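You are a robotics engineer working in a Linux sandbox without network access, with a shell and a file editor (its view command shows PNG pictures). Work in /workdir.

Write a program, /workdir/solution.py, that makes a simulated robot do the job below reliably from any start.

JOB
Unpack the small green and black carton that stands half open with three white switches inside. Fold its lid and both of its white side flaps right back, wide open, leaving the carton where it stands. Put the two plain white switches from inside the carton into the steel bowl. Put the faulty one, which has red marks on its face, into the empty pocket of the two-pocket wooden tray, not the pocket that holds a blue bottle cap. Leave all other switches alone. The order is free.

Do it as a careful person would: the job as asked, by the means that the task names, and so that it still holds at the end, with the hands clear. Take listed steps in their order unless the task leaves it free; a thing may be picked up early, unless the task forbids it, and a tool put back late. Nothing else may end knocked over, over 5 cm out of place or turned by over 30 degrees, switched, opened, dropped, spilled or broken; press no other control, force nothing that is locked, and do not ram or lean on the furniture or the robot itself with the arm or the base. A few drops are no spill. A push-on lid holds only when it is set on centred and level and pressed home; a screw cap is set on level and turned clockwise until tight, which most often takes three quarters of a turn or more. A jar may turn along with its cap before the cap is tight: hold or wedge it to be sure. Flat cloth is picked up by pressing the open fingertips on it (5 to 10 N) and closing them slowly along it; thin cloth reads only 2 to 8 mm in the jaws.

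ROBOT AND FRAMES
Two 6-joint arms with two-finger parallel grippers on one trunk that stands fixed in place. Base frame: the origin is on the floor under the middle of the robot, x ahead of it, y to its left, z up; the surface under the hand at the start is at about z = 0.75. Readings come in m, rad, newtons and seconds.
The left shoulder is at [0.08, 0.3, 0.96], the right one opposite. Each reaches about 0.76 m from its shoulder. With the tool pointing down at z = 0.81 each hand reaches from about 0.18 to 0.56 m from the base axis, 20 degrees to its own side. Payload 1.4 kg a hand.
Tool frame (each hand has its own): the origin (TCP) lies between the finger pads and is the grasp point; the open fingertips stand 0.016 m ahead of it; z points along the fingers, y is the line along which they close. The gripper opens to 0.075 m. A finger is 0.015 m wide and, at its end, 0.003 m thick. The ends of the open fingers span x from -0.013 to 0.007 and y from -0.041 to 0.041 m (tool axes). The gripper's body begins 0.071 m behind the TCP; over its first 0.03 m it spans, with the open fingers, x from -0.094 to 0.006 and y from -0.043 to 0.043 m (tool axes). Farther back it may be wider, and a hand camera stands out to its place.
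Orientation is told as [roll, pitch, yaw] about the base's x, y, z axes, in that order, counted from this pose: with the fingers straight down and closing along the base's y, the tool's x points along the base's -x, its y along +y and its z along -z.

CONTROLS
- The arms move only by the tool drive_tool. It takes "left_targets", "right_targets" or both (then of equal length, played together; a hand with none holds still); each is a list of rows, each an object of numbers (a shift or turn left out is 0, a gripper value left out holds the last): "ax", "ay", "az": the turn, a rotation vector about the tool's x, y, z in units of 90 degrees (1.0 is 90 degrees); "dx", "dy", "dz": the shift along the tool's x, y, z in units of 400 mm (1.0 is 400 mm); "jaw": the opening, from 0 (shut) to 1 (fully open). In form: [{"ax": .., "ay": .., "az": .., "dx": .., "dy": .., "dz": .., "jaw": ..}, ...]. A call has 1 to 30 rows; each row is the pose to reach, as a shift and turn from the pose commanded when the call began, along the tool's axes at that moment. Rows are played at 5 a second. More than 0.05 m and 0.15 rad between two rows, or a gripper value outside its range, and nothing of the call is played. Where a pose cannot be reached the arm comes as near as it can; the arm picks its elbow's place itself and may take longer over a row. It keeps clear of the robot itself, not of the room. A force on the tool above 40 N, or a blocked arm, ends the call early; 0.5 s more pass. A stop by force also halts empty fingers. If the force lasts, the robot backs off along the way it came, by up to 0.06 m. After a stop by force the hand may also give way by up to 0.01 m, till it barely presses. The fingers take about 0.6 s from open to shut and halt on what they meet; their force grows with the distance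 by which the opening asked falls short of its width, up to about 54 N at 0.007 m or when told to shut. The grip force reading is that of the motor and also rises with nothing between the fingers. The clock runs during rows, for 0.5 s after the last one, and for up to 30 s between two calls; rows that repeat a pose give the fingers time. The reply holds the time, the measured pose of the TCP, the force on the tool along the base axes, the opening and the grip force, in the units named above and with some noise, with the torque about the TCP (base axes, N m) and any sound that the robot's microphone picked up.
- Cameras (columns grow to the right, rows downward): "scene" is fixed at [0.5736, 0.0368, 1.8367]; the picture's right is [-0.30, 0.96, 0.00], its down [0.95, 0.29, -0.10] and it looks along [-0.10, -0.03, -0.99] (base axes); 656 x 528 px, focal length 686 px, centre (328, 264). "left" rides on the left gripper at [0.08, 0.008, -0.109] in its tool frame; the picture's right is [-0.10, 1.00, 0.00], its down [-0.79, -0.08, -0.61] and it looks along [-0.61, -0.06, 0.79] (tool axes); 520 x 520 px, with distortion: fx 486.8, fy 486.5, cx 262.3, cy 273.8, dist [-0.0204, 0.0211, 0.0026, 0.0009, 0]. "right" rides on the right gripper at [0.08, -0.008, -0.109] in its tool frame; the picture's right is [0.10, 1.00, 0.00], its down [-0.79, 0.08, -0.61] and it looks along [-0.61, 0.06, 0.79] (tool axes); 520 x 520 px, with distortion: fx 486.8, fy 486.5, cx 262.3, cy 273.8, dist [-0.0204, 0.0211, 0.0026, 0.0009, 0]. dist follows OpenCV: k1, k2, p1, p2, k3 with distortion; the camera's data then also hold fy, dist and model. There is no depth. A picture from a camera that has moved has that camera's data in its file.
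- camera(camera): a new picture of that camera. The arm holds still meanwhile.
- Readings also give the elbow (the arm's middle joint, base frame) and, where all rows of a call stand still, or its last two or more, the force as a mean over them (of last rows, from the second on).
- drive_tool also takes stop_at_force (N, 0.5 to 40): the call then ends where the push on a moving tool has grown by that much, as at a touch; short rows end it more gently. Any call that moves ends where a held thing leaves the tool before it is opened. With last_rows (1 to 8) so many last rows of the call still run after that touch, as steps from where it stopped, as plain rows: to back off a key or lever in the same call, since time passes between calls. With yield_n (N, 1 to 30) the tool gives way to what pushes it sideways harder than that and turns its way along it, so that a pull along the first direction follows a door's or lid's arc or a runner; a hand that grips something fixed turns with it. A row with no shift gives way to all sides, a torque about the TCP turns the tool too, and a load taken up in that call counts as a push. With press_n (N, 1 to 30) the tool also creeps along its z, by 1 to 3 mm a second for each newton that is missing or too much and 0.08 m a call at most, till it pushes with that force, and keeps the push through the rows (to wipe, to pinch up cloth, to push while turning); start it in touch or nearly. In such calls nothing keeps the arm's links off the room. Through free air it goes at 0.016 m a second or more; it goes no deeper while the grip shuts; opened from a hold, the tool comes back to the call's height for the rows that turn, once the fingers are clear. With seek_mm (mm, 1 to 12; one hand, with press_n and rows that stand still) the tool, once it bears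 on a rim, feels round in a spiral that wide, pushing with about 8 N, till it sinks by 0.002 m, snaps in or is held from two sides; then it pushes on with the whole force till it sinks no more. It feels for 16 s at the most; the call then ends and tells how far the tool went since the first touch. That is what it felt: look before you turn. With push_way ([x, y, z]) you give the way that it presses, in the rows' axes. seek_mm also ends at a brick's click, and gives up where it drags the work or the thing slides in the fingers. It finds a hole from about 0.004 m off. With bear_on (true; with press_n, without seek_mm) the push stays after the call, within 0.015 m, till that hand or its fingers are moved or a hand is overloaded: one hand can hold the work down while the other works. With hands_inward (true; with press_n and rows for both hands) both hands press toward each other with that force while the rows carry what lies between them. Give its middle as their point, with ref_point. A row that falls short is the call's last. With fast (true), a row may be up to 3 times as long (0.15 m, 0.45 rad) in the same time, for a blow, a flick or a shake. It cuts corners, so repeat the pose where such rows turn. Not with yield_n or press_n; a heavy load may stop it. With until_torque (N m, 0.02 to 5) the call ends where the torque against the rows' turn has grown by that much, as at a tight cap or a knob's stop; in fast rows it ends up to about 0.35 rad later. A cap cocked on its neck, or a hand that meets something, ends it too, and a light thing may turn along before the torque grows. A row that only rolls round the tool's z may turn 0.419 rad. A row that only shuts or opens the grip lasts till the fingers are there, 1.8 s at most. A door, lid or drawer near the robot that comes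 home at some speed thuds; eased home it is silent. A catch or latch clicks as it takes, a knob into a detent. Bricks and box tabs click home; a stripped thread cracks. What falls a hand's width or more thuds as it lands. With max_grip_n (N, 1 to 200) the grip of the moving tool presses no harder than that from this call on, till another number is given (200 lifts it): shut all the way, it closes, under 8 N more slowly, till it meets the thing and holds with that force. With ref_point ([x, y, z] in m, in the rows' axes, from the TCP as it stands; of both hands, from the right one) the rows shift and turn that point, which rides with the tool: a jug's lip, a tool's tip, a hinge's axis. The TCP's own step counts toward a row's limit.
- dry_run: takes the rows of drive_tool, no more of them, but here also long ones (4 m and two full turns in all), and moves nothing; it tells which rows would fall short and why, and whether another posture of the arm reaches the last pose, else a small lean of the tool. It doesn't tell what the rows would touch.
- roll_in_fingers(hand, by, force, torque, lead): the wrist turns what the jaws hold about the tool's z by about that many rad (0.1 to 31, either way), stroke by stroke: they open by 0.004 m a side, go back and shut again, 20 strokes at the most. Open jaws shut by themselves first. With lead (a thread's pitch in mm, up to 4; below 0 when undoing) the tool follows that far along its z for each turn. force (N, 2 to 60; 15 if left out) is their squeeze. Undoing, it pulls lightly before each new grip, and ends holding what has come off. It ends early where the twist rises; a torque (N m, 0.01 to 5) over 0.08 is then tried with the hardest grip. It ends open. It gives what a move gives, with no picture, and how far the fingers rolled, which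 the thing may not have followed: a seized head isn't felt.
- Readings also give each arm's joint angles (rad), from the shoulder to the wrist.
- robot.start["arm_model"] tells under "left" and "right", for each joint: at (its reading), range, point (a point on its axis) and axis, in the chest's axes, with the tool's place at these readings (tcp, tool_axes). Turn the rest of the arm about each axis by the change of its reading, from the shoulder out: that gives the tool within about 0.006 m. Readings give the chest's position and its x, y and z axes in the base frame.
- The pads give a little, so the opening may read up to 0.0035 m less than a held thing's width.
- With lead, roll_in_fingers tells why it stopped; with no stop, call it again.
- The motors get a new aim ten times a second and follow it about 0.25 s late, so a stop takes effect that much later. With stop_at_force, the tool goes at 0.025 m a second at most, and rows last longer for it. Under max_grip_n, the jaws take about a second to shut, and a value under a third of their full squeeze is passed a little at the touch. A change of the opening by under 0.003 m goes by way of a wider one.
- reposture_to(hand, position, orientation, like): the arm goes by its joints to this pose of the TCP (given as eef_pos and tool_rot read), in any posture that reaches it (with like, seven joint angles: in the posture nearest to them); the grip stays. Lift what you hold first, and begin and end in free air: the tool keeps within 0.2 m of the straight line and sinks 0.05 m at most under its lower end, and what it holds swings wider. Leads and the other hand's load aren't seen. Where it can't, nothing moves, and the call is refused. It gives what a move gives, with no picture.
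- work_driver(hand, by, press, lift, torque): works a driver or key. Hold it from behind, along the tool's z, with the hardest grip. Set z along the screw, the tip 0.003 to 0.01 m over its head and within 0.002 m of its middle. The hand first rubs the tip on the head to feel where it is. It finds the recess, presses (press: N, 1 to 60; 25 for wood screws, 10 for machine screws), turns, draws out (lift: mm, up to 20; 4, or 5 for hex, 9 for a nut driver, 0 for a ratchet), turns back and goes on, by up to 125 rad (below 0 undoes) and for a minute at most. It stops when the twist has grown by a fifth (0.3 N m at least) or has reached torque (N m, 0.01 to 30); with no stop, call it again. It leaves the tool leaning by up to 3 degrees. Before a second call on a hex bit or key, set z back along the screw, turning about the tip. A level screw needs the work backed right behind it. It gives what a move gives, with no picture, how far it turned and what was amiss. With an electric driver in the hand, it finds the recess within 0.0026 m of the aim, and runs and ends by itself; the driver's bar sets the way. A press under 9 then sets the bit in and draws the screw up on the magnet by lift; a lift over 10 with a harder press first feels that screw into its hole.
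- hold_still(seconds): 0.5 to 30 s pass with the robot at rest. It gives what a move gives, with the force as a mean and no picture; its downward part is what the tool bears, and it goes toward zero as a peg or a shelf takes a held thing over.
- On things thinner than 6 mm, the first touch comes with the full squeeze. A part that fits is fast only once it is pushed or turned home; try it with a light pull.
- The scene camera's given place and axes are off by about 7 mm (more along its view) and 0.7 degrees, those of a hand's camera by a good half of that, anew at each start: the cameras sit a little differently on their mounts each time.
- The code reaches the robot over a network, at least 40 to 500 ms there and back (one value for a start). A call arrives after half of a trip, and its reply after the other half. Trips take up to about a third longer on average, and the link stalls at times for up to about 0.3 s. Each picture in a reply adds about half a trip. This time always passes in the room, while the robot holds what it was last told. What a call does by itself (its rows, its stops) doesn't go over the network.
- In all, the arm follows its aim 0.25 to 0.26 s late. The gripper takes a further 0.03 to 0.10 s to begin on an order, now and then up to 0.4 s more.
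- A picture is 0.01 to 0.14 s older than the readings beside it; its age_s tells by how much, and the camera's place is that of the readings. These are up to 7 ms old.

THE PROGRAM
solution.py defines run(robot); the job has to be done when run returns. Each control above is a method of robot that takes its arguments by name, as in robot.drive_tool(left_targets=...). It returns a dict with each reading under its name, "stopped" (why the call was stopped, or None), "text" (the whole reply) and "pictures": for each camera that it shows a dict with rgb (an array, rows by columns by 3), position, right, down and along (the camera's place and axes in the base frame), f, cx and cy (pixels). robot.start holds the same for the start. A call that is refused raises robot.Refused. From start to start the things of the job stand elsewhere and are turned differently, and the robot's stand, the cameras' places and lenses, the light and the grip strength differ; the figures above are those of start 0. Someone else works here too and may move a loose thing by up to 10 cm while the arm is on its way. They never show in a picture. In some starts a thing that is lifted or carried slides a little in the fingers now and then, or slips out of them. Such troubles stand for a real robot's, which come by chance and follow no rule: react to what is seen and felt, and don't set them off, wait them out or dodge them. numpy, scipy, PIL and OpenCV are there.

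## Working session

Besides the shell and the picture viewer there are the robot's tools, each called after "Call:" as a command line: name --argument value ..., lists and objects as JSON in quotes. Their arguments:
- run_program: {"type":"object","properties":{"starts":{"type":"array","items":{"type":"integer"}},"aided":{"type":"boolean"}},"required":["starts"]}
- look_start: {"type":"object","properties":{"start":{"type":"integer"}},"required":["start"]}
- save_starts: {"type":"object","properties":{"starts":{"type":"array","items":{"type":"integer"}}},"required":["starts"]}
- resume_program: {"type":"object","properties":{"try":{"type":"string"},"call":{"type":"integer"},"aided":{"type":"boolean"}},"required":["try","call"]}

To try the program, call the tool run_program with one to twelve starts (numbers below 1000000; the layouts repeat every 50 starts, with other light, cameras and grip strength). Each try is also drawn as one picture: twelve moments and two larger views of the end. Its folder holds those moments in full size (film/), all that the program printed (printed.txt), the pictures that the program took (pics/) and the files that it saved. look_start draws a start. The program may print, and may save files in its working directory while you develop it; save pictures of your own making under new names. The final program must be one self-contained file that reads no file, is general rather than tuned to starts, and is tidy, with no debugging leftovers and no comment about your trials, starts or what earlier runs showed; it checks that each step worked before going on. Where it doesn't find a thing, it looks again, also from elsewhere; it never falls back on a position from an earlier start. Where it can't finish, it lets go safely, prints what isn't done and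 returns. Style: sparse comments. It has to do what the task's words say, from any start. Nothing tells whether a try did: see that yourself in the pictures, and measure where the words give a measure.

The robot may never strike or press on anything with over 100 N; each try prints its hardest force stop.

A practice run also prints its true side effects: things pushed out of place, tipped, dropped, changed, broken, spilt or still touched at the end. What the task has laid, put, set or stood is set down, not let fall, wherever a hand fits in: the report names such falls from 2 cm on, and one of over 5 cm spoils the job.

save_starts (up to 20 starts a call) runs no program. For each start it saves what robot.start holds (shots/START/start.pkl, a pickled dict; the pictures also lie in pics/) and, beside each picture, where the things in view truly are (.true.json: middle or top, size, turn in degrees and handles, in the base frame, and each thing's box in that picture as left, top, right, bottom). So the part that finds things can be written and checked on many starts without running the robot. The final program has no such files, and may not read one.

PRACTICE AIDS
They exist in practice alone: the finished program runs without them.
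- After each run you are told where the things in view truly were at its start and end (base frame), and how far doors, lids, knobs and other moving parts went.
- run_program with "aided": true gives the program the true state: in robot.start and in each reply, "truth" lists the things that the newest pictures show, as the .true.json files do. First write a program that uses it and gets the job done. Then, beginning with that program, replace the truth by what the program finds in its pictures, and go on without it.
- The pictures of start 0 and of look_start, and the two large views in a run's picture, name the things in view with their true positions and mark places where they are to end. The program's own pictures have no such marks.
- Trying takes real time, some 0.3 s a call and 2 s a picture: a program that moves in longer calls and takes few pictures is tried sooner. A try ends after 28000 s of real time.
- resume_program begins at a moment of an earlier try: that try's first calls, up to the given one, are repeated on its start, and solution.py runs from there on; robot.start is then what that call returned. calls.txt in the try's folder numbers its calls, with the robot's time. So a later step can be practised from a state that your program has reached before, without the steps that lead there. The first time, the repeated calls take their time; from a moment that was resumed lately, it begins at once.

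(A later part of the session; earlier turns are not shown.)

View /workdir/view/m558.png

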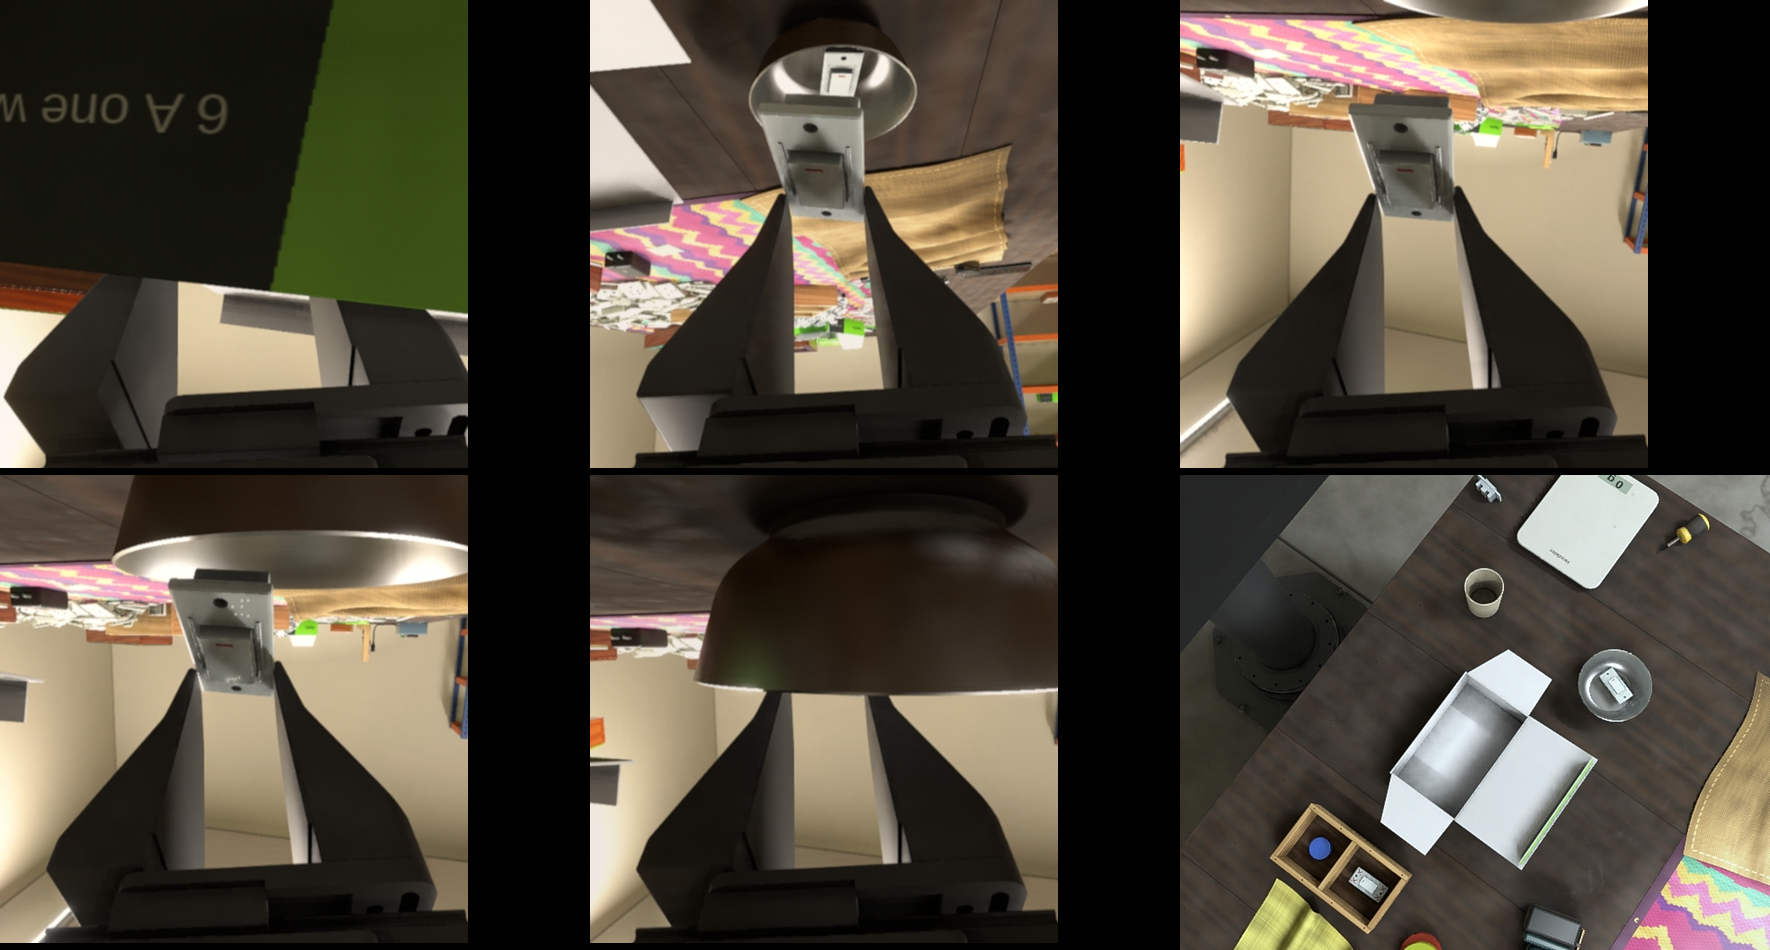

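```bash
cd /workdir; cat src/b_models.py; for f in dev/t3[4-9].py dev/t40.py; do echo "## $f"; head -30 $f; done | cut -c1-220 | head -150
```

```text
# ---------------------------------------------------------------- shapes

LID, LEFT_FLAP, RIGHT_FLAP = 3, 4, 5
LEAF_NAME = {LID: "lid", LEFT_FLAP: "left flap", RIGHT_FLAP: "right flap"}
LEAF_OPEN = {LID: rad(170), LEFT_FLAP: rad(175), RIGHT_FLAP: rad(175)}
HALF_OPEN = rad([86, 65, 65])
BOWL_WALL = [(0.0, 0.007), (0.039, 0.007), (0.047, 0.021), (0.0585, 0.046)]
CUP_WALL = [(0.03, 0.0), (0.032, 0.075), (0.0, 0.075)]
POCKET = 0.0435
# Half length, half width, bottom and top of a switch's parts.
PLATE, BODY, ROCKER = (0.029, 0.0135, 0.0055, 0.0085), (0.02, 0.011, -0.0085, 0.0055), (0.0125, 0.0075, 0.0085, 0.0115)
# The height of a switch's middle and its bank when it lies face up, face down or on a side.
POSES = [(0.0085, 0.0), (0.0115, np.pi), (0.012, rad(80)), (0.012, rad(-80))]


def line(a, b, bright=(0, 0, 0)):
    """An edge, with the direction in which its brighter side lies (zero if unknown)."""
    return [np.array([a, b, bright], float)]


def outline(points, bright=0):
    mid = np.mean(points, axis=0)
    return [np.array([points[i - 1], points[i], bright * (mid - points[i])]) for i in range(len(points))]


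def rect(hx, hy, z, x=0.0):
    return np.array([(x - hx, -hy, z), (x + hx, -hy, z), (x + hx, hy, z), (x - hx, hy, z)])


def ring(r, z, n=32):
    a = np.arange(n) * 2 * np.pi / n
    return np.c_[r * np.cos(a), r * np.sin(a), np.full(n, z)]


def walls(hx, hy, top, x=0.0, low=0.0):
    lo, hi = rect(hx, hy, low, x), rect(hx, hy, top, x)
    return [np.array([lo[i - 1], lo[i], hi[i], hi[i - 1]]) for i in range(4)]


def placed(t, R, edges, faces=()):
    edges = np.array(edges) @ R.T
    edges[:, :2] += t
    return edges, [f @ R.T + t for f in faces]


def leaf_point(leaf, angle, r, along, inward=0.0):
    """A point of the lid or a flap in the carton's frame, r from its hinge."""
    out = -r * np.cos(angle) - inward * np.sin(angle)
    up = r * np.sin(angle) - inward * np.cos(angle)
    out, up, along = np.broadcast_arrays(out, up, along)
    if leaf == LID:
        return np.stack([0.062 + out, along, 0.066 + up], -1)
    return np.stack([along, (0.099 + out) * (1 if leaf == LEFT_FLAP else -1), 0.063 + up], -1)


def leaf_faces(leaf, angle):
    if leaf == LID:
        wide, far = np.array([-1, -1, 1, 1]), np.array([0, 1, 1, 0])
        return [leaf_point(leaf, angle, 0.124 * far, 0.0996 * wide, 0.0004 + 0.0008 * far),
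                leaf_point(leaf, angle, 0.12, 0.0937 * wide, 0.001 + 0.021 * far)]
    r, along = np.transpose([(-0.0005, -0.06), (0.0688, -0.028), (0.0688, 0.0567), (-0.0005, 0.06)])
    return [leaf_point(leaf, angle, r, along)]


def carton_model(s):
    """s holds x, y, yaw and the angles of the leaves; the lid is hinged towards +x."""
    leaves = [f for leaf in LEAF_NAME for f in leaf_faces(leaf, s[leaf])]
    edges = line((-0.0626, -0.1, 0.0638), (-0.0626, 0.1, 0.0638), (1, 0, 0))
    edges += line((-0.0603, -0.098, 0.0638), (-0.0603, 0.098, 0.0638), (-1, 0, 0))
    edges += line((-0.0626, -0.0238, 0.064), (-0.0626, -0.0159, 0.002), (0, 1, 0))
    edges += outline(rect(0.0625, 0.1, 0.0))
    for corner in rect(0.0625, 0.1, 0.0)[[0, 3]]:
        edges += line(corner, corner + 0.063 * UP)
    for face in leaves:
        edges += outline(face)
    return placed(*frame(s), edges, leaves + walls(0.0615, 0.099, 0.064) + [rect(0.0625, 0.1, 0.003)])


def tray_walls(lower=0.0):
    return walls(0.0906, 0.0472, 0.0542 - lower) + walls(0, 0.0472, 0.051 - lower, -0.004)[:1]


def tray_model(s):
    """The empty pocket lies towards +x."""
    edges = outline(rect(0.0945, 0.0512, 0.0542), 1)
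    for rim, divider in ((0.0542, 0.051), (0.0056, 0.0056)):
        edges += outline(rect(0.0866, 0.0432, rim), -1) + outline(rect(0.004, 0.0432, divider, -0.004), 1)[::2]
    return placed(*frame(s), edges, tray_walls())


def bowl_model(s):
    rim, foot = ring(0.0595, 0.0445, 12), ring(0.045, 0.01, 12)
    wall = [np.array([foot[i - 1], foot[i], rim[i], rim[i - 1]]) for i in range(12)]
    return placed(*frame(s), outline(ring(0.06, 0.046)), wall)


def cup_model(s):
    return placed(*frame(s), outline(ring(0.0315, 0.075, 20)))


def switch_frame(s):
    """s holds x, y, yaw, z, pitch and bank."""
    return np.array([s[0], s[1], s[3]]), about(2, s[2]) @ about(1, s[4]) @ about(0, s[5])


def face_up(s):
    return switch_frame(s)[1][2, 2] > 0.7


def switch_model(s):
    """The outlines of those faces that look upward."""
    p, R = switch_frame(s)
    if R[2, 2] > 0.7:
        return placed(p, R, outline(rect(*PLATE[:2], PLATE[3]), 1) + outline(rect(*ROCKER[:2], ROCKER[3]), 1))
    plate, body = (walls(x, y, high, low=low) for x, y, low, high in (PLATE, BODY))
    if R[2, 2] < -0.7:
        edges = outline(rect(*PLATE[:3]), 1) + outline(rect(*BODY[:3]), 1)
    else:
        side = 3 if R[2, 1] > 0 else 1
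        edges = outline(plate[side], 1) + outline(body[side], 1)[:3]
    return placed(p, R, edges, body + [rect(*PLATE[:2], 0.007)])


def held_model(p, R):
    """A switch from close by; its rounded edges lie a little inside its measures."""
    plate, body = (0.0284, 0.0132, 0.0055, 0.0084), (0.0193, 0.0108, -0.0068, 0.0055)
    rims = [rect(x, y, z) for x, y, *heights in (plate, body) for z in heights]
    edges = [e for rim in rims[:3] for e in outline(rim)] + [e for a, b in zip(*rims[2:]) for e in line(a, b)]
    sides = [f for x, y, low, high in (body, ROCKER) for f in walls(x, y, high, low=low)]
    return placed(p, R, edges, rims[:3] + sides)


def switch_points():
    rims = [rect(*PLATE[:2], 0.007), rect(*BODY[:3]), rect(*ROCKER[:2], ROCKER[3])]
    return np.concatenate([span(rim[i - 1], rim[i], n + 1)[1:] for rim in rims for i, n in enumerate([3, 5, 3, 5])])


def finger_model(width):
    edges = []
    for s in (1, -1):
        back = [(0.0064, s * (width / 2 + t), z) for t, z in ((0.0028, 0.0155), (0.0074, -0.0108), (0.0229, -0.0475))]
        edges += line(back[0], back[1], (0, s, 0)) + line(back[1], back[2], (0, s, 0))
        edges += line((-0.006, s * width / 2, 0.0155), (-0.029, s * width / 2, -0.0195))
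    return np.array(edges), []


def finger_section(z):
    """A finger's thickness and the x of its back at z in the tool's frame."""
    return (np.interp(-z, [-0.016, 0.011, 0.048, 0.056], [0.003, 0.0075, 0.023, 0.028]),
            np.interp(-z, [-0.016, 0.02, 0.038, 0.056], [-0.005, -0.029, -0.05, -0.09]))


def finger_balls(width):
    z = np.linspace(0.016, -0.056, 16)
    thick, back = finger_section(z)
    return np.concatenate([np.c_[x + 0 * z, s * (width / 2 + t + 0 * z), z, 0 * z] for s in (1, -1)
                           for x, t in ((0.007, 0), (0.007, thick), (back, thick / 2), (back / 2, thick))])


def finger_distance(P, width):
    x, y, z = np.moveaxis(P, -1, 0)
    (thick, back), out = finger_section(z), np.abs(y) - width / 2
    return np.maximum.reduce([out - thick, -out, x - 0.007, 0.8 * (back - x), z - 0.016, -0.056 - z])


def body_balls(width):
    """The gripper's body, the wrist and the camera on its rod, as x, y, z, radius in the tool's frame."""
    half = max(width / 2 + 0.02, 0.036)
    balls = [(x, y, z, 0.009) for x in np.linspace(-0.086, -0.002, 6) for y in np.linspace(-half, half, 6)
             for z in (-0.066, -0.082)]
    balls += [(-0.044, 0, z, 0.031) for z in (-0.11, -0.135, -0.16, -0.19)] + [(-0.044, 0, -0.24, 0.045)]
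    balls += [(x, 0, -0.122, 0.01) for x in np.linspace(-0.005, 0.07, 7)] + [(0.088, 0, -0.12, 0.024)]
    return np.array(balls)


## dev/t34.py
"""Collects the hand pictures taken while a switch is held, by replaying logged runs."""
import sys,os,io,contextlib; sys.path.insert(0,'dev')
from replay import *
for rn in sys.argv[1:]:
    rn=rn.replace('runs/','')
    full=open(f'runs/{rn}/solution.py').read(); src=full.split('# ======== development hooks')[0]+('#'+full.split('# the first grasp')[1] if '# the first grasp' in full else '')
    G={}; exec(src,G); tape=Tape(rn); job=G['Job'](tape); out=[]; old=G['Job'].hand_view
    def hv(self,arm):
        h=self.holds.get(arm); p,R=(h.p,h.R) if h else (0,0); v=old(self,arm)
        if h:
            out.append(dict(i=tape.i,pic=tape.pic,mount=(v.mount[0]+arm.error[9:],v.mount[1]),width=arm.width,p=p,R=R,rest=h.rest,axis=h.grasp.axis,hold=id(h),arm=arm.name,pose=arm.pose(),cover=self.cover()))
            keep.append(h)
        return v
    keep=[]; G['Job'].hand_view=hv
    try:
        with contextlib.redirect_stdout(io.StringIO()): job.run()
        end='ok'
    except Exception as e: end=repr(e)
    os.makedirs('holds',exist_ok=True); pickle.dump(out,open(f'holds/{rn}.pkl','wb')); print(rn,len(out),end,flush=True)
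## dev/t35.py
"""In-hand fit experiments."""
import sys,glob; sys.path.insert(0,'dev')
from replay import *
exec(SRC)
def view_of(d):
    v=View(d['pic']); v.pose=d['mount']
    fingers, body = finger_balls(d['width'])[:, :3], grid([-0.094, 0.008], [-0.07, 0.07], [-0.06, -0.075]).T
    for part in (fingers[fingers[:, 1] >= 0], fingers[fingers[:, 1] <= 0], body): v.mask(part, 10)
    return v
def whole(p,R):
    rims=[rect(x,y,z) for x,y,*zs in (PLATE,BODY) for z in zs]
    edges=[e for r in rims[:3]+[rect(*ROCKER[:2],ROCKER[3])] for e in outline(r)]
    edges+=[e for a,b in zip(*rims[2:]) for e in line(a,b)]
    return placed(p,R,edges,rims[:3]+walls(*BODY[:2],BODY[3],low=BODY[2]))
def posed(d,x):
    R=about(1,x[3])@d['R']
    return d['p']+d['R']@x[:3], R
def build_for(d,v):
    def build(x):
        p,R=posed(d,x); return whole(p,R@about(2,x[4])@about(0,x[5])@d['rest']), v.pose
    return build
def extra():
    pics='/workdir/runs/036_start523/pics/'; out=[]
    ref=[d for d in pickle.load(open('holds/037_start523.pkl','rb')) if d['arm']=='right'][0]
    for n in ('069','071','073','076'):
        pic=json.load(open(pics+n+'_right.json')); pic['rgb']=cv2.imread(pics+n+'_right.png')[:,:,::-1]
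        out.append(dict(ref,pic=pic,i=int(n)))
    return out
if __name__=='__main__':
    ims=[]
## dev/t36.py
"""In-hand fit, wide search."""
import sys,glob; sys.path.insert(0,'dev')
from t35 import *
def held_model(p,R):
    rims=[rect(x,y,z) for x,y,*zs in (PLATE,BODY) for z in zs]
    edges=[e for r in rims[:3] for e in outline(r)]+[e for a,b in zip(*rims[2:]) for e in line(a,b)]
    edges+=[e for a,b in zip(*rims[:2]) for e in line(a,b)]
    return placed(p,R,edges,rims[:3]+walls(*BODY[:2],BODY[3],low=BODY[2])+walls(*ROCKER[:2],ROCKER[3],low=ROCKER[2]))
def measure(d):
    v=View(d['pic']); v.pose=d['mount']
    model=lambda x: held_model(x[:3],d['R']@rot(x[3:])@d['rest'])
    seeds=[np.r_[d['p']+d['R'][:,0]*a,rad([b,p,0])] for a in np.arange(-.032,.033,.008) for b in (-12,-6,0,6,12) for p in (-20,-10,0,10,20)]
    return v,search(v,model,seeds,0.005,[.003,.002,.004,.08,.1,.08,0],keep=10)
if __name__=='__main__':
    ims=[]
    for f in sys.argv[1:]:
        D=extra() if f=='x' else pickle.load(open(f,'rb')); cnt={}
        for d in D:
            cnt[d['hold']]=cnt.get(d['hold'],0)+1
            if cnt[d['hold']]>3: continue
            t0=time.time(); v,F=measure(d); fit=F[0]
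            print(f[-12:],d['i'],d['arm'],f'{fit.score:.2f} n {len(fit.marks.uv)}',((fit.x[:3]-d['p'])@d['R']*1e3).round(1),np.degrees(fit.x[3:]).round(1),f'{time.time()-t0:.2f}s')
            im=draw(v,[fit.marks],2); ims.append(cv2.resize(im[160:600,300:740],None,fx=.7,fy=.7,interpolation=cv2.INTER_AREA))
    sheet(ims,6,'/tmp/m.png')
## dev/t37.py
"""Calibrates the switch's shape on held pictures."""
import sys,glob; sys.path.insert(0,'dev')
from t35 import *
def shaped(p,R,k):
    P,B=np.array(PLATE)+[0,0,k[0],0],np.array(BODY)+[k[1],k[2],k[3],k[0]]
    rims=[rect(x,y,z) for x,y,*zs in (P,B) for z in zs]
    edges=[e for r in rims[:3] for e in outline(r)]+[e for a,b in zip(*rims[2:]) for e in line(a,b)]
    return placed(p,R,edges,rims[:3]+walls(*B[:2],B[3],low=B[2])+walls(*ROCKER[:2],ROCKER[3],low=ROCKER[2]))
out=[]
for f in sorted(glob.glob('holds/03[45]*.pkl')):
    D=pickle.load(open(f,'rb')); cnt={}
    for d in D:
        cnt[d['hold']]=cnt.get(d['hold'],0)+1
        if cnt[d['hold']]!=1: continue
        v=View(d['pic']); v.pose=d['mount']
        m=lambda x: shaped(x[:3],d['R']@rot(x[3:6])@d['rest'],x[6:])
        seeds=[np.r_[d['p']+d['R'][:,0]*a,rad([b,0,0]),0,0,0,.001] for a in (-.002,.002,.005) for b in (-12,-8,-4,0,4,8,12)]
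        fit=search(v,m,seeds,0.004,[.003,.002,.004,.08,.1,.08,.0005,.001,.0005,.001,0],keep=4)[0]
        view_el=np.degrees(np.arcsin(((v.pose[0]-d['p'])/np.linalg.norm(v.pose[0]-d['p']))@d['R'][:,2]))
        out.append(np.r_[fit.score,view_el,(fit.x[:3]-d['p'])@d['R']*1e3,np.degrees(fit.x[3:6]),fit.x[6:]*1e3])
out=np.array(out); np.set_printoptions(suppress=True,linewidth=200,precision=1)
out[:,0]*=100; g=out[out[:,0]>72]; print(len(out),len(g)); print(np.percentile(g,[5,25,50,75,95],axis=0))
for lo,hi in ((0,20),(20,30),(30,60)): k=(g[:,1]>lo)&(g[:,1]<=hi); print(lo,k.sum(),np.median(g[k],axis=0))
## dev/t38.py
"""Hold.measure on logged holds; mode 'off' starts from a wrong pose."""
import sys,glob; sys.path.insert(0,'dev')
from t35 import *
mode=sys.argv[1]; R_=np.random.default_rng(1); ims=[]
for f in sys.argv[2:]:
    D=extra() if f=='x' else pickle.load(open(f,'rb')); cnt={}
    for d in D:
        cnt[d['hold']]=k=cnt.get(d['hold'],0)+1
        if mode=='off' and k!=1: continue
        h=Hold.__new__(Hold); h.p,h.R,h.rest=d['p'].copy(),d['R'].copy(),d['rest']; off=''
        if mode=='off':
            a,b=R_.uniform(-.028,.028),R_.uniform(-.3,.3); h.R=h.R@about(1,b); h.p=h.p+a*h.R[:,0]; off=f'off {a*1e3:.0f} {np.degrees(b):.0f}'
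        v=View(d['pic']); v.pose=d['mount']; t0=time.time(); fit=h.measure(v)
        e=(h.p-d['p'])@d['R']*1e3; r=np.degrees(rvec(d['R'].T@h.R))
        print(f[-12:-4],k,d['arm'],f'{fit.score:.2f} n {len(fit.marks.uv)}',e.round(1),r.round(1),f'{time.time()-t0:.1f}s',off,'KEPT' if fit.score<=.75 else 'FAR' if np.abs(e).max()>5 or abs(r[1])>6 else '',flush=True)
        if f=='x': ims.append(draw(v,[fit.marks],1))
if ims: sheet(ims,4,'/tmp/m.png')
## dev/t39.py
"""Near and wide in-hand fits side by side."""
import sys,glob; sys.path.insert(0,'dev')
from t35 import *
def both(d):
    v=View(d['pic']); v.pose=d['mount']; out=[]
    model=lambda x: held_model(x[:3],d['R']@rot(x[3:])@d['rest'])
    for slides,pitches,yaws in ([0],[0],[0]),(np.linspace(-.03,.03,13),range(-20,21,10),[-5,5]):
        turns=rad(grid([-10,0,10],pitches,yaws).T)
        seeds=[np.r_[d['p']+s*d['R'][:,0],t] for s in slides for t in turns]
        out.append(search(v,model,seeds,.005,SIGMA['held'],keep=40,blur=3,widths=[10,8,6,4,3,2.5])[0])
    return v,out
if __name__=='__main__':
    ims=[]
    for f in sys.argv[1:]:
        for d in pickle.load(open(f,'rb')):
            if d['arm']!='left': continue
            v,(a,b)=both(d)
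            print(f[-12:-4],d['i'],f'near {a.score:.2f} wide {b.score:.2f} n {len(b.marks.uv)}',((b.x[:3]-d['p'])@d['R']*1e3).round(1),np.degrees(b.x[3:]).round(1))
            ims.append(cv2.resize(draw(v,[b.marks],2)[100:600,280:780],None,fx=.55,fy=.55,interpolation=cv2.INTER_AREA))
    sheet(ims,5,'/tmp/m.png')
## dev/t40.py
import sys; sys.path.insert(0,'dev')
from t39 import *
out=[]
for f in sys.argv[2:]:
    for d in pickle.load(open(f,'rb')):
        v,(a,b)=both(d); out.append([a.score,b.score,*((b.x[:3]-d['p'])@d['R']*1e3),*np.degrees(b.x[3:])])
np.save(sys.argv[1],out)
```

```bash
cd /workdir; cat src/c_view.py; cat dev/dbg.py dev/replay.py
```

```text
# ---------------------------------------------------------------- fitting shapes to pictures

def sample(img, uv):
    uv = np.asarray(uv, np.float32)
    flat = uv.reshape(-1, uv.shape[-2], 2)
    return cv2.remap(img, flat[..., 0], flat[..., 1], cv2.INTER_LINEAR).reshape(uv.shape[:-1] + img.shape[2:])


def edge_strength(gx, gy, nx, ny, signed):
    across = gx * nx + gy * ny
    e = np.maximum(np.where(signed, across, np.abs(across)) - 1.5 * np.abs(gy * nx - gx * ny) - 0.004, 0)
    return (e / (e + 0.04)).astype(np.float32)


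def blocked(P, eye, faces):
    """The share of the way from each point to the eye at which the last face is passed; zero if the sight is free."""
    out = np.zeros(len(P))
    d = eye - P
    for q in faces:
        n = np.cross(q[2] - q[0], q[3] - q[1])
        n /= np.linalg.norm(n)
        gap = (q[0] - P) @ n
        t = gap / (d @ n + 1e-12)
        inward = np.cross(n, np.roll(q, -1, 0) - q)
        inside = ((P + d * t[:, None]) @ inward.T > (q * inward).sum(1)).all(1)
        out = np.maximum(out, t * ((t < 1) & (np.abs(gap) > 0.0022) & inside))
    return out


class View:
    def __init__(self, pic):
        self.rgb = np.ascontiguousarray(pic["rgb"])
        self.pose = np.array(pic["position"], float), square(np.array([pic["right"], pic["down"], pic["along"]]).T)
        self.f = np.array([pic["f"], pic.get("fy", pic["f"])])
        self.c = np.array([pic["cx"], pic["cy"]]) - 0.5
        self.dist = np.array(pic.get("dist", np.zeros(5)), float)
        self.grey = self.rgb.astype(np.float32) @ np.float32([0.3, 0.5, 0.2])
        self.tone = cv2.GaussianBlur(np.log(self.grey + 0.4 * np.median(self.grey) + 8), (0, 0), 0.8)
        self.gx = cv2.Sobel(self.tone, cv2.CV_32F, 1, 0, scale=0.125)
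        self.gy = cv2.Sobel(self.tone, cv2.CV_32F, 0, 1, scale=0.125)
        self.free = np.zeros(self.grey.shape, np.float32)
        self.free[3:-3, 3:-3] = 1
        self.maps = {}

    def project(self, P, pose=None):
        p, R = pose or self.pose
        Q = (np.asarray(P) - p) @ R
        z = np.maximum(Q[..., 2], 1e-3)
        x, y = np.clip(Q[..., 0] / z, -4, 4), np.clip(Q[..., 1] / z, -4, 4)
        k1, k2, p1, p2 = self.dist[:4]
        r = np.minimum(x * x + y * y, 1.0)
        g = 1 + k1 * r + k2 * r * r
        u = x * g + 2 * p1 * x * y + p2 * (r + 2 * x * x)
        v = y * g + p1 * (r + 2 * y * y) + 2 * p2 * x * y
        return np.stack([u, v], -1) * self.f + self.c

    def at_height(self, uv, z):
        p, R = self.pose
        ray = R @ np.r_[(np.asarray(uv) - self.c) / self.f, 1]
        return p + ray * (z - p[2]) / ray[2]

    def pixels_per_metre(self, P):
        return self.f[0] / max((P - self.pose[0]) @ self.pose[1][:, 2], 0.05)

    def beside(self, P, grow):
        """One for the pixels that are more than grow away from the hull of the points, else zero."""
        hull = cv2.convexHull(np.clip(self.project(P), -2000, 2000).astype(np.int32))
        return cv2.polylines(cv2.fillConvexPoly(np.ones_like(self.free), hull, 0), [hull], True, 0, 2 * grow)

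    def mask(self, P, grow):
        self.free *= self.beside(P, grow)
        self.maps = {}

    def colours(self, P):
        return sample(self.rgb.astype(np.float32), self.project(P))

    def blobs(self, test, z, least):
        """Middles of the patches whose colour passes the test, largest first; least is an area in square metres."""
        r, g, b = np.moveaxis(cv2.GaussianBlur(self.rgb.astype(np.float32), (0, 0), 1.0), -1, 0)
        n, _, stats, mids = cv2.connectedComponentsWithStats((test(r, g, b) & (self.free > 0)).astype(np.uint8))
        found = [(stats[i, 4], self.at_height(mids[i], z)) for i in range(1, n)]
        return [P for area, P in sorted(found, key=lambda f: -f[0])
                if area > least * self.pixels_per_metre(P) ** 2 and in_workspace(P)]

    def edge_map(self, k, signed, blur):
        key = (k % (24 if signed else 12), signed, blur)
        if key not in self.maps:
            a = k * np.pi / 12
            e = edge_strength(self.gx, self.gy, np.cos(a), np.sin(a), signed) * self.free
            e = cv2.dilate(e, np.ones((2 * blur - 1,) * 2, np.uint8))
            self.maps[key] = cv2.GaussianBlur(e, (0, 0), 0.8 * blur) - 0.2 * self.free
        return self.maps[key]


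def in_workspace(P):
    return 0.2 < P[0] < 0.95 and abs(P[1]) < 0.6


class Marks:
    """Points along those edges of a model that a camera sees."""

    def __init__(self, view, model, pose=None, spacing=6, margin=0, cover=()):
        edges, faces = model
        pose = pose or view.pose
        ends = np.clip(view.project(edges[:, :2], pose), -200, 850)
        count = np.clip(np.linalg.norm(ends[:, 0] - ends[:, 1], axis=1) / spacing, 1, 60).astype(int)
        which = np.repeat(np.arange(len(edges)), count)
        t = np.concatenate([(np.arange(n) + 0.5) / n for n in count])[:, None]
        e = edges[which]
        P = e[:, 0] + (e[:, 1] - e[:, 0]) * t
        uv = view.project(P, pose)
        d = view.project(P + 0.01 * (e[:, 1] - e[:, 0]), pose) - uv
        n = np.c_[-d[:, 1], d[:, 0]] / (np.linalg.norm(d, axis=1)[:, None] + 1e-9)
        n[((view.project(P + 0.01 * e[:, 2], pose) - uv) * n).sum(1) < 0] *= -1
        keep = (blocked(P, pose[0], [*faces, *cover]) == 0) & ((P - pose[0]) @ pose[1][:, 2] > 0.03)
        if margin:
            keep &= ((uv > -margin) & (uv < np.array(view.free.shape[::-1]) + margin)).all(1)
        else:
            keep &= sample(view.free, uv) > 0.99
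        self.which, self.t, self.uv, self.n = which[keep], t[keep], uv[keep], n[keep]
        self.signed, self.share = e[keep, 2].any(1), keep.mean()
        self.hit = np.zeros(keep.sum())

    def points(self, edges):
        e = edges[self.which]
        return e[:, 0] + (e[:, 1] - e[:, 0]) * self.t

    def best_shift(self, view, reach, blur):
        """The shift within reach pixels that lays the marks best on the picture's edges, and its merit."""
        size = 2 * reach + 1
        total = np.zeros((size, size), np.float32)
        h, w = view.free.shape
        bins = np.round(np.arctan2(self.n[:, 1], self.n[:, 0]) * 12 / np.pi).astype(int)
        corners = np.round(self.uv).astype(int) - reach
        for (u, v), k, signed in zip(corners.tolist(), bins.tolist(), self.signed.tolist()):
            u0, v0, u1, v1 = max(u, 0), max(v, 0), min(u + size, w), min(v + size, h)
            if u1 > u0 and v1 > v0:
                total[v0 - v:v1 - v, u0 - u:u1 - u] += view.edge_map(k, signed, blur)[v0:v1, u0:u1]
        v, u = np.unravel_index(total.argmax(), total.shape)
        return total[v, u] / (len(bins) + 4), np.array([u - reach, v - reach])


class Fit:
    """Fits the parameters x of build(x) -> (model, camera pose) to a picture's edges, from wide to narrow search."""

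    def __init__(self, view, build, x, sigma, widths, prior=None, spacing=6, cover=()):
        self.x, sigma = np.array(x, float), np.array(sigma, float)
        prior = self.x.copy() if prior is None else prior
        loose = np.flatnonzero(sigma > 0)
        self.score = 0.0
        for width in widths:
            self.marks = marks = Marks(view, *build(self.x), spacing, cover=cover)
            if len(marks.uv) < 6:
                return
            steps = np.arange(-width, width + 0.01, 0.5)
            uv = marks.uv[:, None] + steps[:, None] * marks.n[:, None]
            e = edge_strength(sample(view.gx, uv), sample(view.gy, uv), *marks.n.T[..., None], marks.signed[:, None])
            e *= sample(view.free, uv) * (e >= np.roll(e, 1, 1)) * (e >= np.roll(e, -1, 1))
            e[:, [0, -1]] = 0
            best = (e * np.exp(-0.7 * (steps / width) ** 2)).argmax(1)
            weight, gap = e[np.arange(len(e)), best], steps[best]
            J = np.zeros((len(gap), len(loose)))
            for k, i in enumerate(loose):
                model, pose = build(self.x + 1e-4 * np.eye(len(sigma))[i])
                J[:, k] = ((view.project(marks.points(model[0]), pose) - marks.uv) * marks.n).sum(1) * 1e4
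            step = np.zeros(len(loose))
            for _ in range(5):
                w = 0.3 * weight / (1 + ((gap - J @ step) / (0.3 * width)) ** 2) / max(1, width / 3) ** 2
                self.information = (J.T * w) @ J
                H = self.information + np.diag(sigma[loose] ** -2)
                step = np.linalg.solve(H, (J.T * w) @ gap + (prior - self.x)[loose] / sigma[loose] ** 2)
            self.x[loose] += step
        marks.hit = (np.abs(gap - J @ step) < min(1.6, 0.5 * width)) * np.minimum(weight / 0.3, 1)
        self.score = marks.hit.mean()


def search(view, model, seeds, reach, sigma, keep=3, cover=(), blur=2, widths=(5, 4, 3, 2.5, 2)):
    """Fits of a model (x, y, ...) from its most promising seeds, each free to shift by reach metres; best first.

    The last sigma is that of the camera's distance, as a share of it.
    """
    def shifted(s, metres):
        shape = model(s)
        mid = shape[0][:, 0].mean(0)
        marks = Marks(view, shape, spacing=7, margin=30, cover=cover)
        merit, duv = marks.best_shift(view, int(min(metres * view.pixels_per_metre(mid), 120)) + 1, blur)
        s = np.array(s, float)
        s[:2] += (view.at_height(view.project(mid) + duv, mid[2]) - mid)[:2]
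        return merit, s

    def fitted(s):
        eye, R = view.pose
        ray = model(s)[0][:, 0].mean(0) - eye
        fit = Fit(view, lambda x: (model(x[:-1]), (eye + x[-1] * ray, R)), np.r_[s, 0], sigma, widths,
                  spacing=4, cover=cover)
        fit.x = fit.x[:-1]
        return fit

    rough = sorted((shifted(s, reach) for s in seeds), key=lambda r: -r[0])[:keep]
    return sorted((fitted(shifted(s, 0.01)[1]) for _, s in rough), key=lambda fit: -fit.score)


def around(P, reach, step):
    offsets = np.arange(-round(reach / step), round(reach / step) + 1) * step
    return [(P[0] + dx, P[1] + dy) for dx in offsets for dy in offsets]


def is_green(r, g, b):
    return (g > 1.12 * r) & (g > 1.35 * b) & (g > 50)


def is_blue(r, g, b):
    return (b > 1.35 * r) & (b > 1.2 * g) & (b > 45)


def scan_leaf(view, s, leaf):
    """The angle at which the leaf's outline fits the picture best; in doubt, the one that it had."""
    def build(x):
        t = np.r_[s[:leaf], x, s[leaf + 1:]]
        edges = [e for f in leaf_faces(leaf, t[leaf]) for e in outline(f)[1:]]
        return (placed(*frame(t), edges)[0], carton_model(t)[1]), view.pose

    def merit(fit):
        return fit.marks.hit.sum() / (len(fit.marks.hit) + 20) + 0.1 * (abs(fit.x[0] - s[leaf]) < rad(5))

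    angles = np.arange(LEAF_OPEN[leaf], rad(15), -rad(6))
    return max((Fit(view, build, [a], [0.04], [6, 3, 2.5], spacing=5) for a in angles), key=merit).x[0]


def find_carton(view, last):
    """The first time, most of the carton has to be in sight; its green is that of a wall or of the lid's rim."""
    if last is None:
        seeds = [(*xy, a, *HALF_OPEN) for z in (0.04, 0.16) for P in view.blobs(is_green, TABLE + z, 8e-4)[:2]
                 for xy in around(P, 0.07, 0.07) for a in rad(np.arange(0, 360, 8))]
        seeds = [s for s in seeds if Marks(view, carton_model(s), spacing=20).share > 0.55]
    else:
        seeds = [(*xy, last[2] + a, *last[3:]) for xy in around(last, 0.08, 0.08) for a in rad(np.arange(-35, 36, 7))]
    fits = search(view, carton_model, seeds, 0.05, SIGMA["carton"], keep=5, blur=3)
    return [fit for fit in fits if last is not None or fit.marks.share > 0.6]


def find_tray(view, _):
    """The tray is the two-pocket frame around a blue cap."""
    seeds = [(P[0] + POCKET * np.cos(a), P[1] + POCKET * np.sin(a), a)
             for P in view.blobs(is_blue, TABLE + 0.02, 2e-4)[:4] for a in rad(np.arange(0, 360, 6))]
    return search(view, tray_model, seeds, 0.03, SIGMA["tray"])


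def find_round(view, model):
    seeds = [(*xy, 0) for xy in around((0.58, 0.0), 0.55, 0.11) if in_workspace(xy)]
    return [fit for fit in search(view, model, seeds, 0.06, SIGMA["bowl"], keep=8) if fit.marks.share > 0.5]


def find_bowl(view, _):
    """The steel bowl is the round thing whose wall is evenly grey."""
    def grey(fit):
        wall = view.colours(world(fit.x, ring(0.053, 0.035))) + 1
        even = np.abs(np.log(wall.sum(1) / np.median(wall.sum(1)))) < 0.4
        return (even & (wall.min(1) > 0.7 * wall.max(1))).mean()

    fits = [fit for fit in find_round(view, bowl_model) if grey(fit) > 0.55]
    return sorted(fits, key=lambda fit: -fit.score * fit.marks.share * grey(fit))


def beside_things(view, things):
    """One for the pixels that are clear of the things, else zero."""
    points = [MODEL[name](s)[0][:, 0] for name, s in things.items()]
    return np.prod([view.beside(np.r_[P, P * [1, 1, 0] + TABLE * UP], 4) for P in points], axis=0)


def find_cups(view, things, earlier):
    """Small round things that stand clear of the known ones."""
    clear = beside_things(view, things)
    fits = [fit for fit in find_round(view, cup_model) if fit.score > 0.7] + earlier
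    fits = [fit for fit in fits if sample(clear, view.project(world(fit.x, ring(0.02, 0.075)))).mean() > 0.6]
    return distinct(fits, 0.04)


def find_ground(view, things):
    """The ground's height under points: whatever is brighter than the table, and not known, is some low thing on it."""
    cell, corner = 0.005, np.array([0.1, -0.7, TABLE])
    uv = view.project(corner + cell * grid(range(180), range(280), [0]).T.reshape(180, 280, 3))
    wood = np.median(sample(view.tone, view.project(world(things["carton"], ring(0.19, 0.0, 60)))))
    bright = (sample(view.free * beside_things(view, things) * (view.tone > wood + 0.45), uv) > 0.5).astype(np.uint8)
    bright = cv2.dilate(cv2.erode(bright, np.ones((5, 5), np.uint8)), np.ones((9, 9), np.uint8))

    def ground(P):
        i = np.clip(((P - corner)[..., :2] / cell + 0.5).astype(int), 0, np.array(bright.shape) - 1)
        return TABLE + 0.022 * bright[i[..., 0], i[..., 1]]
    return ground


def distinct(fits, least):
    kept = []
    for fit in fits:
        if all(apart(fit.x, other.x) > least for other in kept):
            kept.append(fit)
    return kept


def find_switches(view, places, yaws, reach, tumbled, cover):
    """Switches on the ground near the places, best first; only tumbled ones may lie other than flat and face up."""
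    near = view.pixels_per_metre(places[0]) > 1000
    sigma = SIGMA["tumbled" if tumbled and near else "switch"]
    fits = []
    for height, bank in POSES if tumbled else POSES[:1]:
        seeds = [(x, y, yaw, z + height, 0, bank) for x, y, z in places for yaw in yaws]
        fits += search(view, switch_model, seeds, reach, sigma, keep=16, cover=cover, blur=2 if near else 1)
    fits = [fit for fit in fits if fit.marks.share > 0.3]
    return distinct(sorted(fits, key=lambda fit: -fit.score * fit.marks.share), 0.022)


def change_map(view, before):
    change = view.tone - before.tone
    return cv2.GaussianBlur(np.abs(change - np.median(change)), (0, 0), 2) * view.free * before.free


def redness(view, s, cover):
    """How much redder than the plate's middle the places of the crosses look; None if they can't be seen."""
    def red(points):
        p, R = switch_frame(s)
        P = p + np.c_[points, np.full(len(points), PLATE[3])] @ R.T
        seen = (blocked(P, view.pose[0], cover) == 0) & (sample(view.free, view.project(P)) > 0.99)
        c = view.colours(P)[seen] + 1
        return np.log(c[:, 0] / c[:, 1]) if seen.mean() > 0.8 else None
    patch = grid(np.linspace(-0.003, 0.003, 5), np.linspace(-0.003, 0.003, 5)).T
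    plain = red(grid(np.linspace(-0.005, 0.005, 5), np.linspace(-0.005, 0.005, 5)).T)
    corners = [red(patch + corner) for corner in grid([-0.0226, 0.0226], [-0.0075, 0.0075]).T]
    corners = [c.mean() for c in corners if c is not None]
    return np.mean(corners) - np.median(plain) if face_up(s) and corners and plain is not None else None


MODEL = {"carton": carton_model, "tray": tray_model, "bowl": bowl_model}
FINDER = {"carton": find_carton, "tray": find_tray, "bowl": find_bowl}
SIGMA = {"carton": [0.02, 0.02, 0.1, 0, 0, 0, 0.012], "tray": [0.02, 0.02, 0.1, 0], "bowl": [0.02, 0.02, 0, 0],
         "switch": [0.01, 0.01, 0.2, 0, 0, 0, 0], "tumbled": [0.01, 0.01, 0.2, 0.004, 0.15, 0.15, 0],
         "held": [0.003, 0.002, 0.004, 0.08, 0.1, 0.08, 0]}


import numpy as np, cv2, pickle, json
def draw(view, marks, scale=1, box=None):
    im = cv2.resize((view.rgb * (0.6 + 0.4 * view.free[..., None])).astype('u1'), None, fx=scale, fy=scale, interpolation=cv2.INTER_CUBIC)
    for m in marks:
        for uv, h in zip(m.uv, m.hit):
            cv2.circle(im, tuple(np.round(((uv + .5) * scale - .5) * 8).astype(int)), 9, (0, 120, 255) if h > 0.5 else (255, 0, 0), -1, cv2.LINE_AA, 3)
    return im
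def sheet(ims, cols, name):
    h = max(i.shape[0] for i in ims); w = max(i.shape[1] for i in ims)
    W = np.zeros((h * ((len(ims) + cols - 1) // cols), w * cols, 3), 'u1')
    for k, i in enumerate(ims): W[k // cols * h:k // cols * h + i.shape[0], k % cols * w:k % cols * w + i.shape[1]] = i
    cv2.imwrite(name, W[:, :, ::-1])
def things(T):
    g=lambda n:[t for t in T if t['name']==n]; o={}
    try:
        lid=g('small pale green carton lid')[0]; fl=g('small pale green carton left flap')[0]; fr=g('small pale green carton right flap')[0]
        a,b=np.array(fl['pivot']),np.array(fr['pivot']); yaw=np.arctan2(-(a-b)[0],(a-b)[1]); c=(a+b)/2
        o['carton']=np.array([c[0],c[1],yaw,*np.radians([lid['now'],fl['now'],fr['now']])])
    except IndexError: pass
    for k,n in (('bowl','steel bowl'),('cup','plastic cup')):
        if g(n): o[k]=np.array([*g(n)[0]['centre'][:2],0])
    if g('divided wooden tray'): t=g('divided wooden tray')[0]; o['tray']=np.array([*t['centre'][:2],np.radians((t['yaw']+360)%360-180)])
    o['sw']=[t for t in T if t['name'] in('piano switch','red-crossed returned switch')]
    return o
def shot(s):
    return pickle.load(open(f'/workdir/shots/{s}/start.pkl','rb')),things(json.load(open(f'/workdir/shots/{s}/pics/000_scene.true.json'))['things'])
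def install(G, spy, out, images='dbg'):
    import os; os.makedirs(images, exist_ok=True)
    def P(*a): print(f"[{len(spy.log)-1} t{spy.last['t']:.0f}]", *a, file=out, flush=True)
    def mm(x): return (np.array(x) * 1e3).round(1).tolist()
    def dg(x): return np.degrees(x).round(1).tolist()
    def T(): return things(spy.truth or [])
    def sws(): return [(t['name'][:3], t['centre'], t.get('yaw'), t.get('tilt')) for t in T()['sw']]
    def save(view, marks, tag): cv2.imwrite(f'{images}/{len(spy.log)-1:03}_{tag}.jpg', draw(view, marks)[:, :, ::-1], [1, 92])
    def note(job, kind, *a):
        if kind == 'align':
            arm, view, name, fit, s = a; t = T().get(name)
            P('align', arm.name, name, f'sc {fit.score:.2f} n {len(fit.marks.uv)} |z| {np.linalg.norm(fit.x):.1f} moved', mm((s - job.things[name])[:2]), 'ang', dg(s[2:]), 'true', dg(t[2:]) if t is not None else '')
            save(view, [fit.marks], name)
        elif kind == 'track':
            view, name, fits = a; t = T().get(name)
            P('track', name, [(round(float(f.score), 2), round(float(f.marks.share), 2), mm(f.x[:2] - t[:2]) if t is not None else mm(f.x[:2]), dg(f.x[2])) for f in fits])
        elif kind == 'switches':
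            view, fits = a
            P('switches', [(round(float(f.score), 2), round(float(f.marks.share), 2), mm(f.x[[0, 1, 3]]), dg(f.x[[2, 5]])) for f in fits[:5]], sws()); save(view, [f.marks for f in fits[:5]], 'sw')
        elif kind == 'close':
            view, fits, s, red = a
            for fit in fits[:1]: P('close', round(fit.score, 2), round(fit.marks.share, 2), 'moved', mm((fit.x - s)[[0, 1, 3]]), dg((fit.x - s)[2]), dg(fit.x[4:]), 'red', red and round(red, 3))
            if not fits: P('close NONE')
            save(view, [f.marks for f in fits[:1]], 'close')
        elif kind in ('at switch', 'at place'):
            arm, plan = a; R = arm.pose()[1]
            P(kind, arm.name, f'cost {plan.cost:.1f} gap {plan.gap*1e3:.1f} tilt {np.degrees(np.arccos(-R[2,2])):.0f} elbow {np.degrees(arm.q[2]):.0f} miss', mm(arm.miss()), 'F', spy.last[arm.name + '_contact_force'], 'w', arm.width, (dg(plan.x[[0, 3, 4]]), mm(plan.x[1:3]), 'fall', mm(plan.fall)) if hasattr(plan, 'lie') else '')
        elif kind == 'pushed':
            arm, leaf = a; R = arm.pose()[1]
            P('pushed', arm.name, leaf, f'tilt {np.degrees(np.arccos(-R[2,2])):.0f} elbow {np.degrees(arm.q[2]):.0f} miss', mm(arm.miss()), 'err', dg(arm.error[:6]), mm(arm.error[6:]))
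        else: P(kind, *[np.round(x, 3) if isinstance(x, (list, np.ndarray, float)) else x for x in a])
    G['Job'].note = note
    def pr(*a, **k):
        if out is not __import__('sys').stdout: print(*a, **k)
        P('>>>', *a)
    G['print'] = pr
    if hasattr(G['Hold'], 'measure'):
        old_measure = G['Hold'].measure
        def measure(h, view):
            p, R = h.p, h.R; old_measure(h, view)
            P('held', 'kept' if h.p is p else (mm((h.p - p) @ R), dg(G['rvec'](R.T @ h.R))))
        G['Hold'].measure = measure
"""Replays a logged run through the current source (same calls assumed) or just iterates its pictures."""
import sys,glob,pickle,time; sys.path.insert(0,'/workdir/dev')
from dbg import *
SRC=''.join(open(f).read() for f in sorted(glob.glob('/workdir/src/[a-z]_*.py')))
def pics(run):
    log=pickle.load(open(f'/workdir/runs/{run}/log.pkl','rb')); last=log[0][2]; truth={}
    for i,(n,k,r) in enumerate(log):
        if n!='camera': last=r
        if r.get('truth'): truth=dict(truth,**things(r['truth']))
        for cam,p in (r.get('pictures') or {}).items(): yield i,cam,p,last,dict(truth),log[0][2]
class Tape:
    class Refused(Exception): pass
    def __init__(s,run): s.log=pickle.load(open(f'/workdir/runs/{run}/log.pkl','rb')); s.i=0; s.start=s.log[0][2]; s.truth=things(s.start.get('truth') or [])
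    def __getattr__(s,n):
        def f(**k):
            s.i+=1
            if s.i>=len(s.log) or s.log[s.i][0]!=n: raise StopIteration(f'{s.i} {n}')
            r=s.log[s.i][2]
            if r.get('truth'): s.truth=dict(s.truth,**things(r['truth']))
            if r.get('pictures'): s.pic=list(r['pictures'].values())[0]
            return r
        return f
```

```bash
cd /workdir; nproc; (for s in 558 573 556 579 553 571 589 563 552 591; do echo runs/039_start$s; done | xargs -P 4 -n 1 timeout 550 python dev/t34.py) 2>&1 | tail; grep -c "held kept" runs/039_start*/notes.txt; grep -c "held (" runs/039_start*/notes.txt
```

```text
2
039_start573 12 ok
039_start556 12 ok
039_start579 12 ok
039_start571 12 ok
039_start558 16 ok
039_start589 12 ok
039_start553 18 ok
039_start563 12 ok
039_start552 12 ok
039_start591 12 ok
runs/039_start552/notes.txt:4
runs/039_start553/notes.txt:4
runs/039_start556/notes.txt:4
runs/039_start558/notes.txt:8
runs/039_start563/notes.txt:4
runs/039_start571/notes.txt:2
runs/039_start573/notes.txt:2
runs/039_start579/notes.txt:3
runs/039_start589/notes.txt:6
runs/039_start591/notes.txt:4
runs/039_start552/notes.txt:7
runs/039_start553/notes.txt:12
runs/039_start556/notes.txt:5
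runs/039_start558/notes.txt:4
runs/039_start563/notes.txt:7
runs/039_start571/notes.txt:9
runs/039_start573/notes.txt:7
runs/039_start579/notes.txt:6
runs/039_start589/notes.txt:5
runs/039_start591/notes.txt:7
```

```bash
cd /workdir; python dev/t39.py holds/039_start558.pkl holds/039_start589.pkl; cp /tmp/m.png view/m558b.png; grep -n "held" runs/039_start589/notes.txt
```

```text
start558 78 near 0.73 wide 0.72 n 134 [ 1.9 -0.7  1.7] [-4.9 -0.3  0.2]
start558 80 near 0.76 wide 0.76 n 136 [ 5.5 -0.3 -1.4] [-5.   3.1  2.1]
start558 82 near 0.73 wide 0.75 n 133 [ 1.7  0.2 -0.4] [ 0.5 -0.1  0.6]
start558 84 near 0.21 wide 0.34 n 184 [-19.3   0.8   0.3] [ -6.7 -21.8  -5.1]
start558 104 near 0.47 wide 0.56 n 124 [24.8 -3.4 -7.2] [ 6.7 17.9 -5.9]
start558 106 near 0.48 wide 0.61 n 181 [-10.2   3.5  -6. ] [  8.9 -19.9  -1.2]
start558 108 near 0.33 wide 0.72 n 192 [ 5.7  1.5 -9.9] [ 11.  -25.2   2.9]
start558 110 near 0.25 wide 0.31 n 132 [18.8  4.   3.4] [ 6.5  0.5 -4.1]
start558 136 near 0.46 wide 0.68 n 223 [23.3  4.8 -6.2] [ 2.1  9.6 -5.4]
start558 138 near 0.50 wide 0.74 n 240 [11.3 -0.6 -3.7] [ 2.  17.3 -4.1]
start558 140 near 0.52 wide 0.68 n 300 [ 7.   0.6 -2.9] [ 2.2 17.9  8.8]
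start558 142 near 0.31 wide 0.48 n 257 [18.  -0.5 -4.7] [ 2.  18.2 -3.4]
start589 79 near 0.79 wide 0.79 n 145 [ 0.5 -0.5 -0.1] [-3.7 -0.7  0.7]
start589 81 near 0.58 wide 0.58 n 128 [30.2  0.3  4.4] [  0.8 -15.6   1.8]
start589 83 near 0.72 wide 0.74 n 144 [1.  0.2 0.1] [0.3 0.  0. ]
start589 85 near 0.46 wide 0.68 n 164 [23.1  1.5  2.6] [  8.  -21.    2.3]
start589 105 near 0.87 wide 0.87 n 143 [-0.7  0.4 -0.2] [ 3.9 -0.5 -0.1]
start589 107 near 0.67 wide 0.65 n 157 [24.7 -1.6  1.1] [ -4.9 -21.1  -6.2]
start589 109 near 0.69 wide 0.68 n 142 [ 1.2  0.1 -0.3] [ 0.3 -0.1 -0.1]
start589 111 near 0.45 wide 0.53 n 118 [37.9 -2.6  7.9] [ -3.2 -16.9  -6. ]
50:[53 t140] held ([0.3, -1.3, -0.7], [-2.9, -0.5, 1.3])
52:[55 t144] held ([-0.7, -0.1, 0.0], [-0.1, -0.1, -0.3])
54:[57 t146] held ([0.2, 0.3, -0.3], [0.1, 0.1, -0.1])
76:[79 t191] held ([0.7, -0.6, -0.3], [-4.1, -0.8, 0.6])
78:[81 t196] held kept
80:[83 t202] held kept
82:[85 t207] held kept
103:[105 t252] held ([-0.8, 0.4, -0.2], [4.0, -0.5, -0.1])
105:[107 t257] held kept
107:[109 t262] held kept
109:[111 t267] held kept
```

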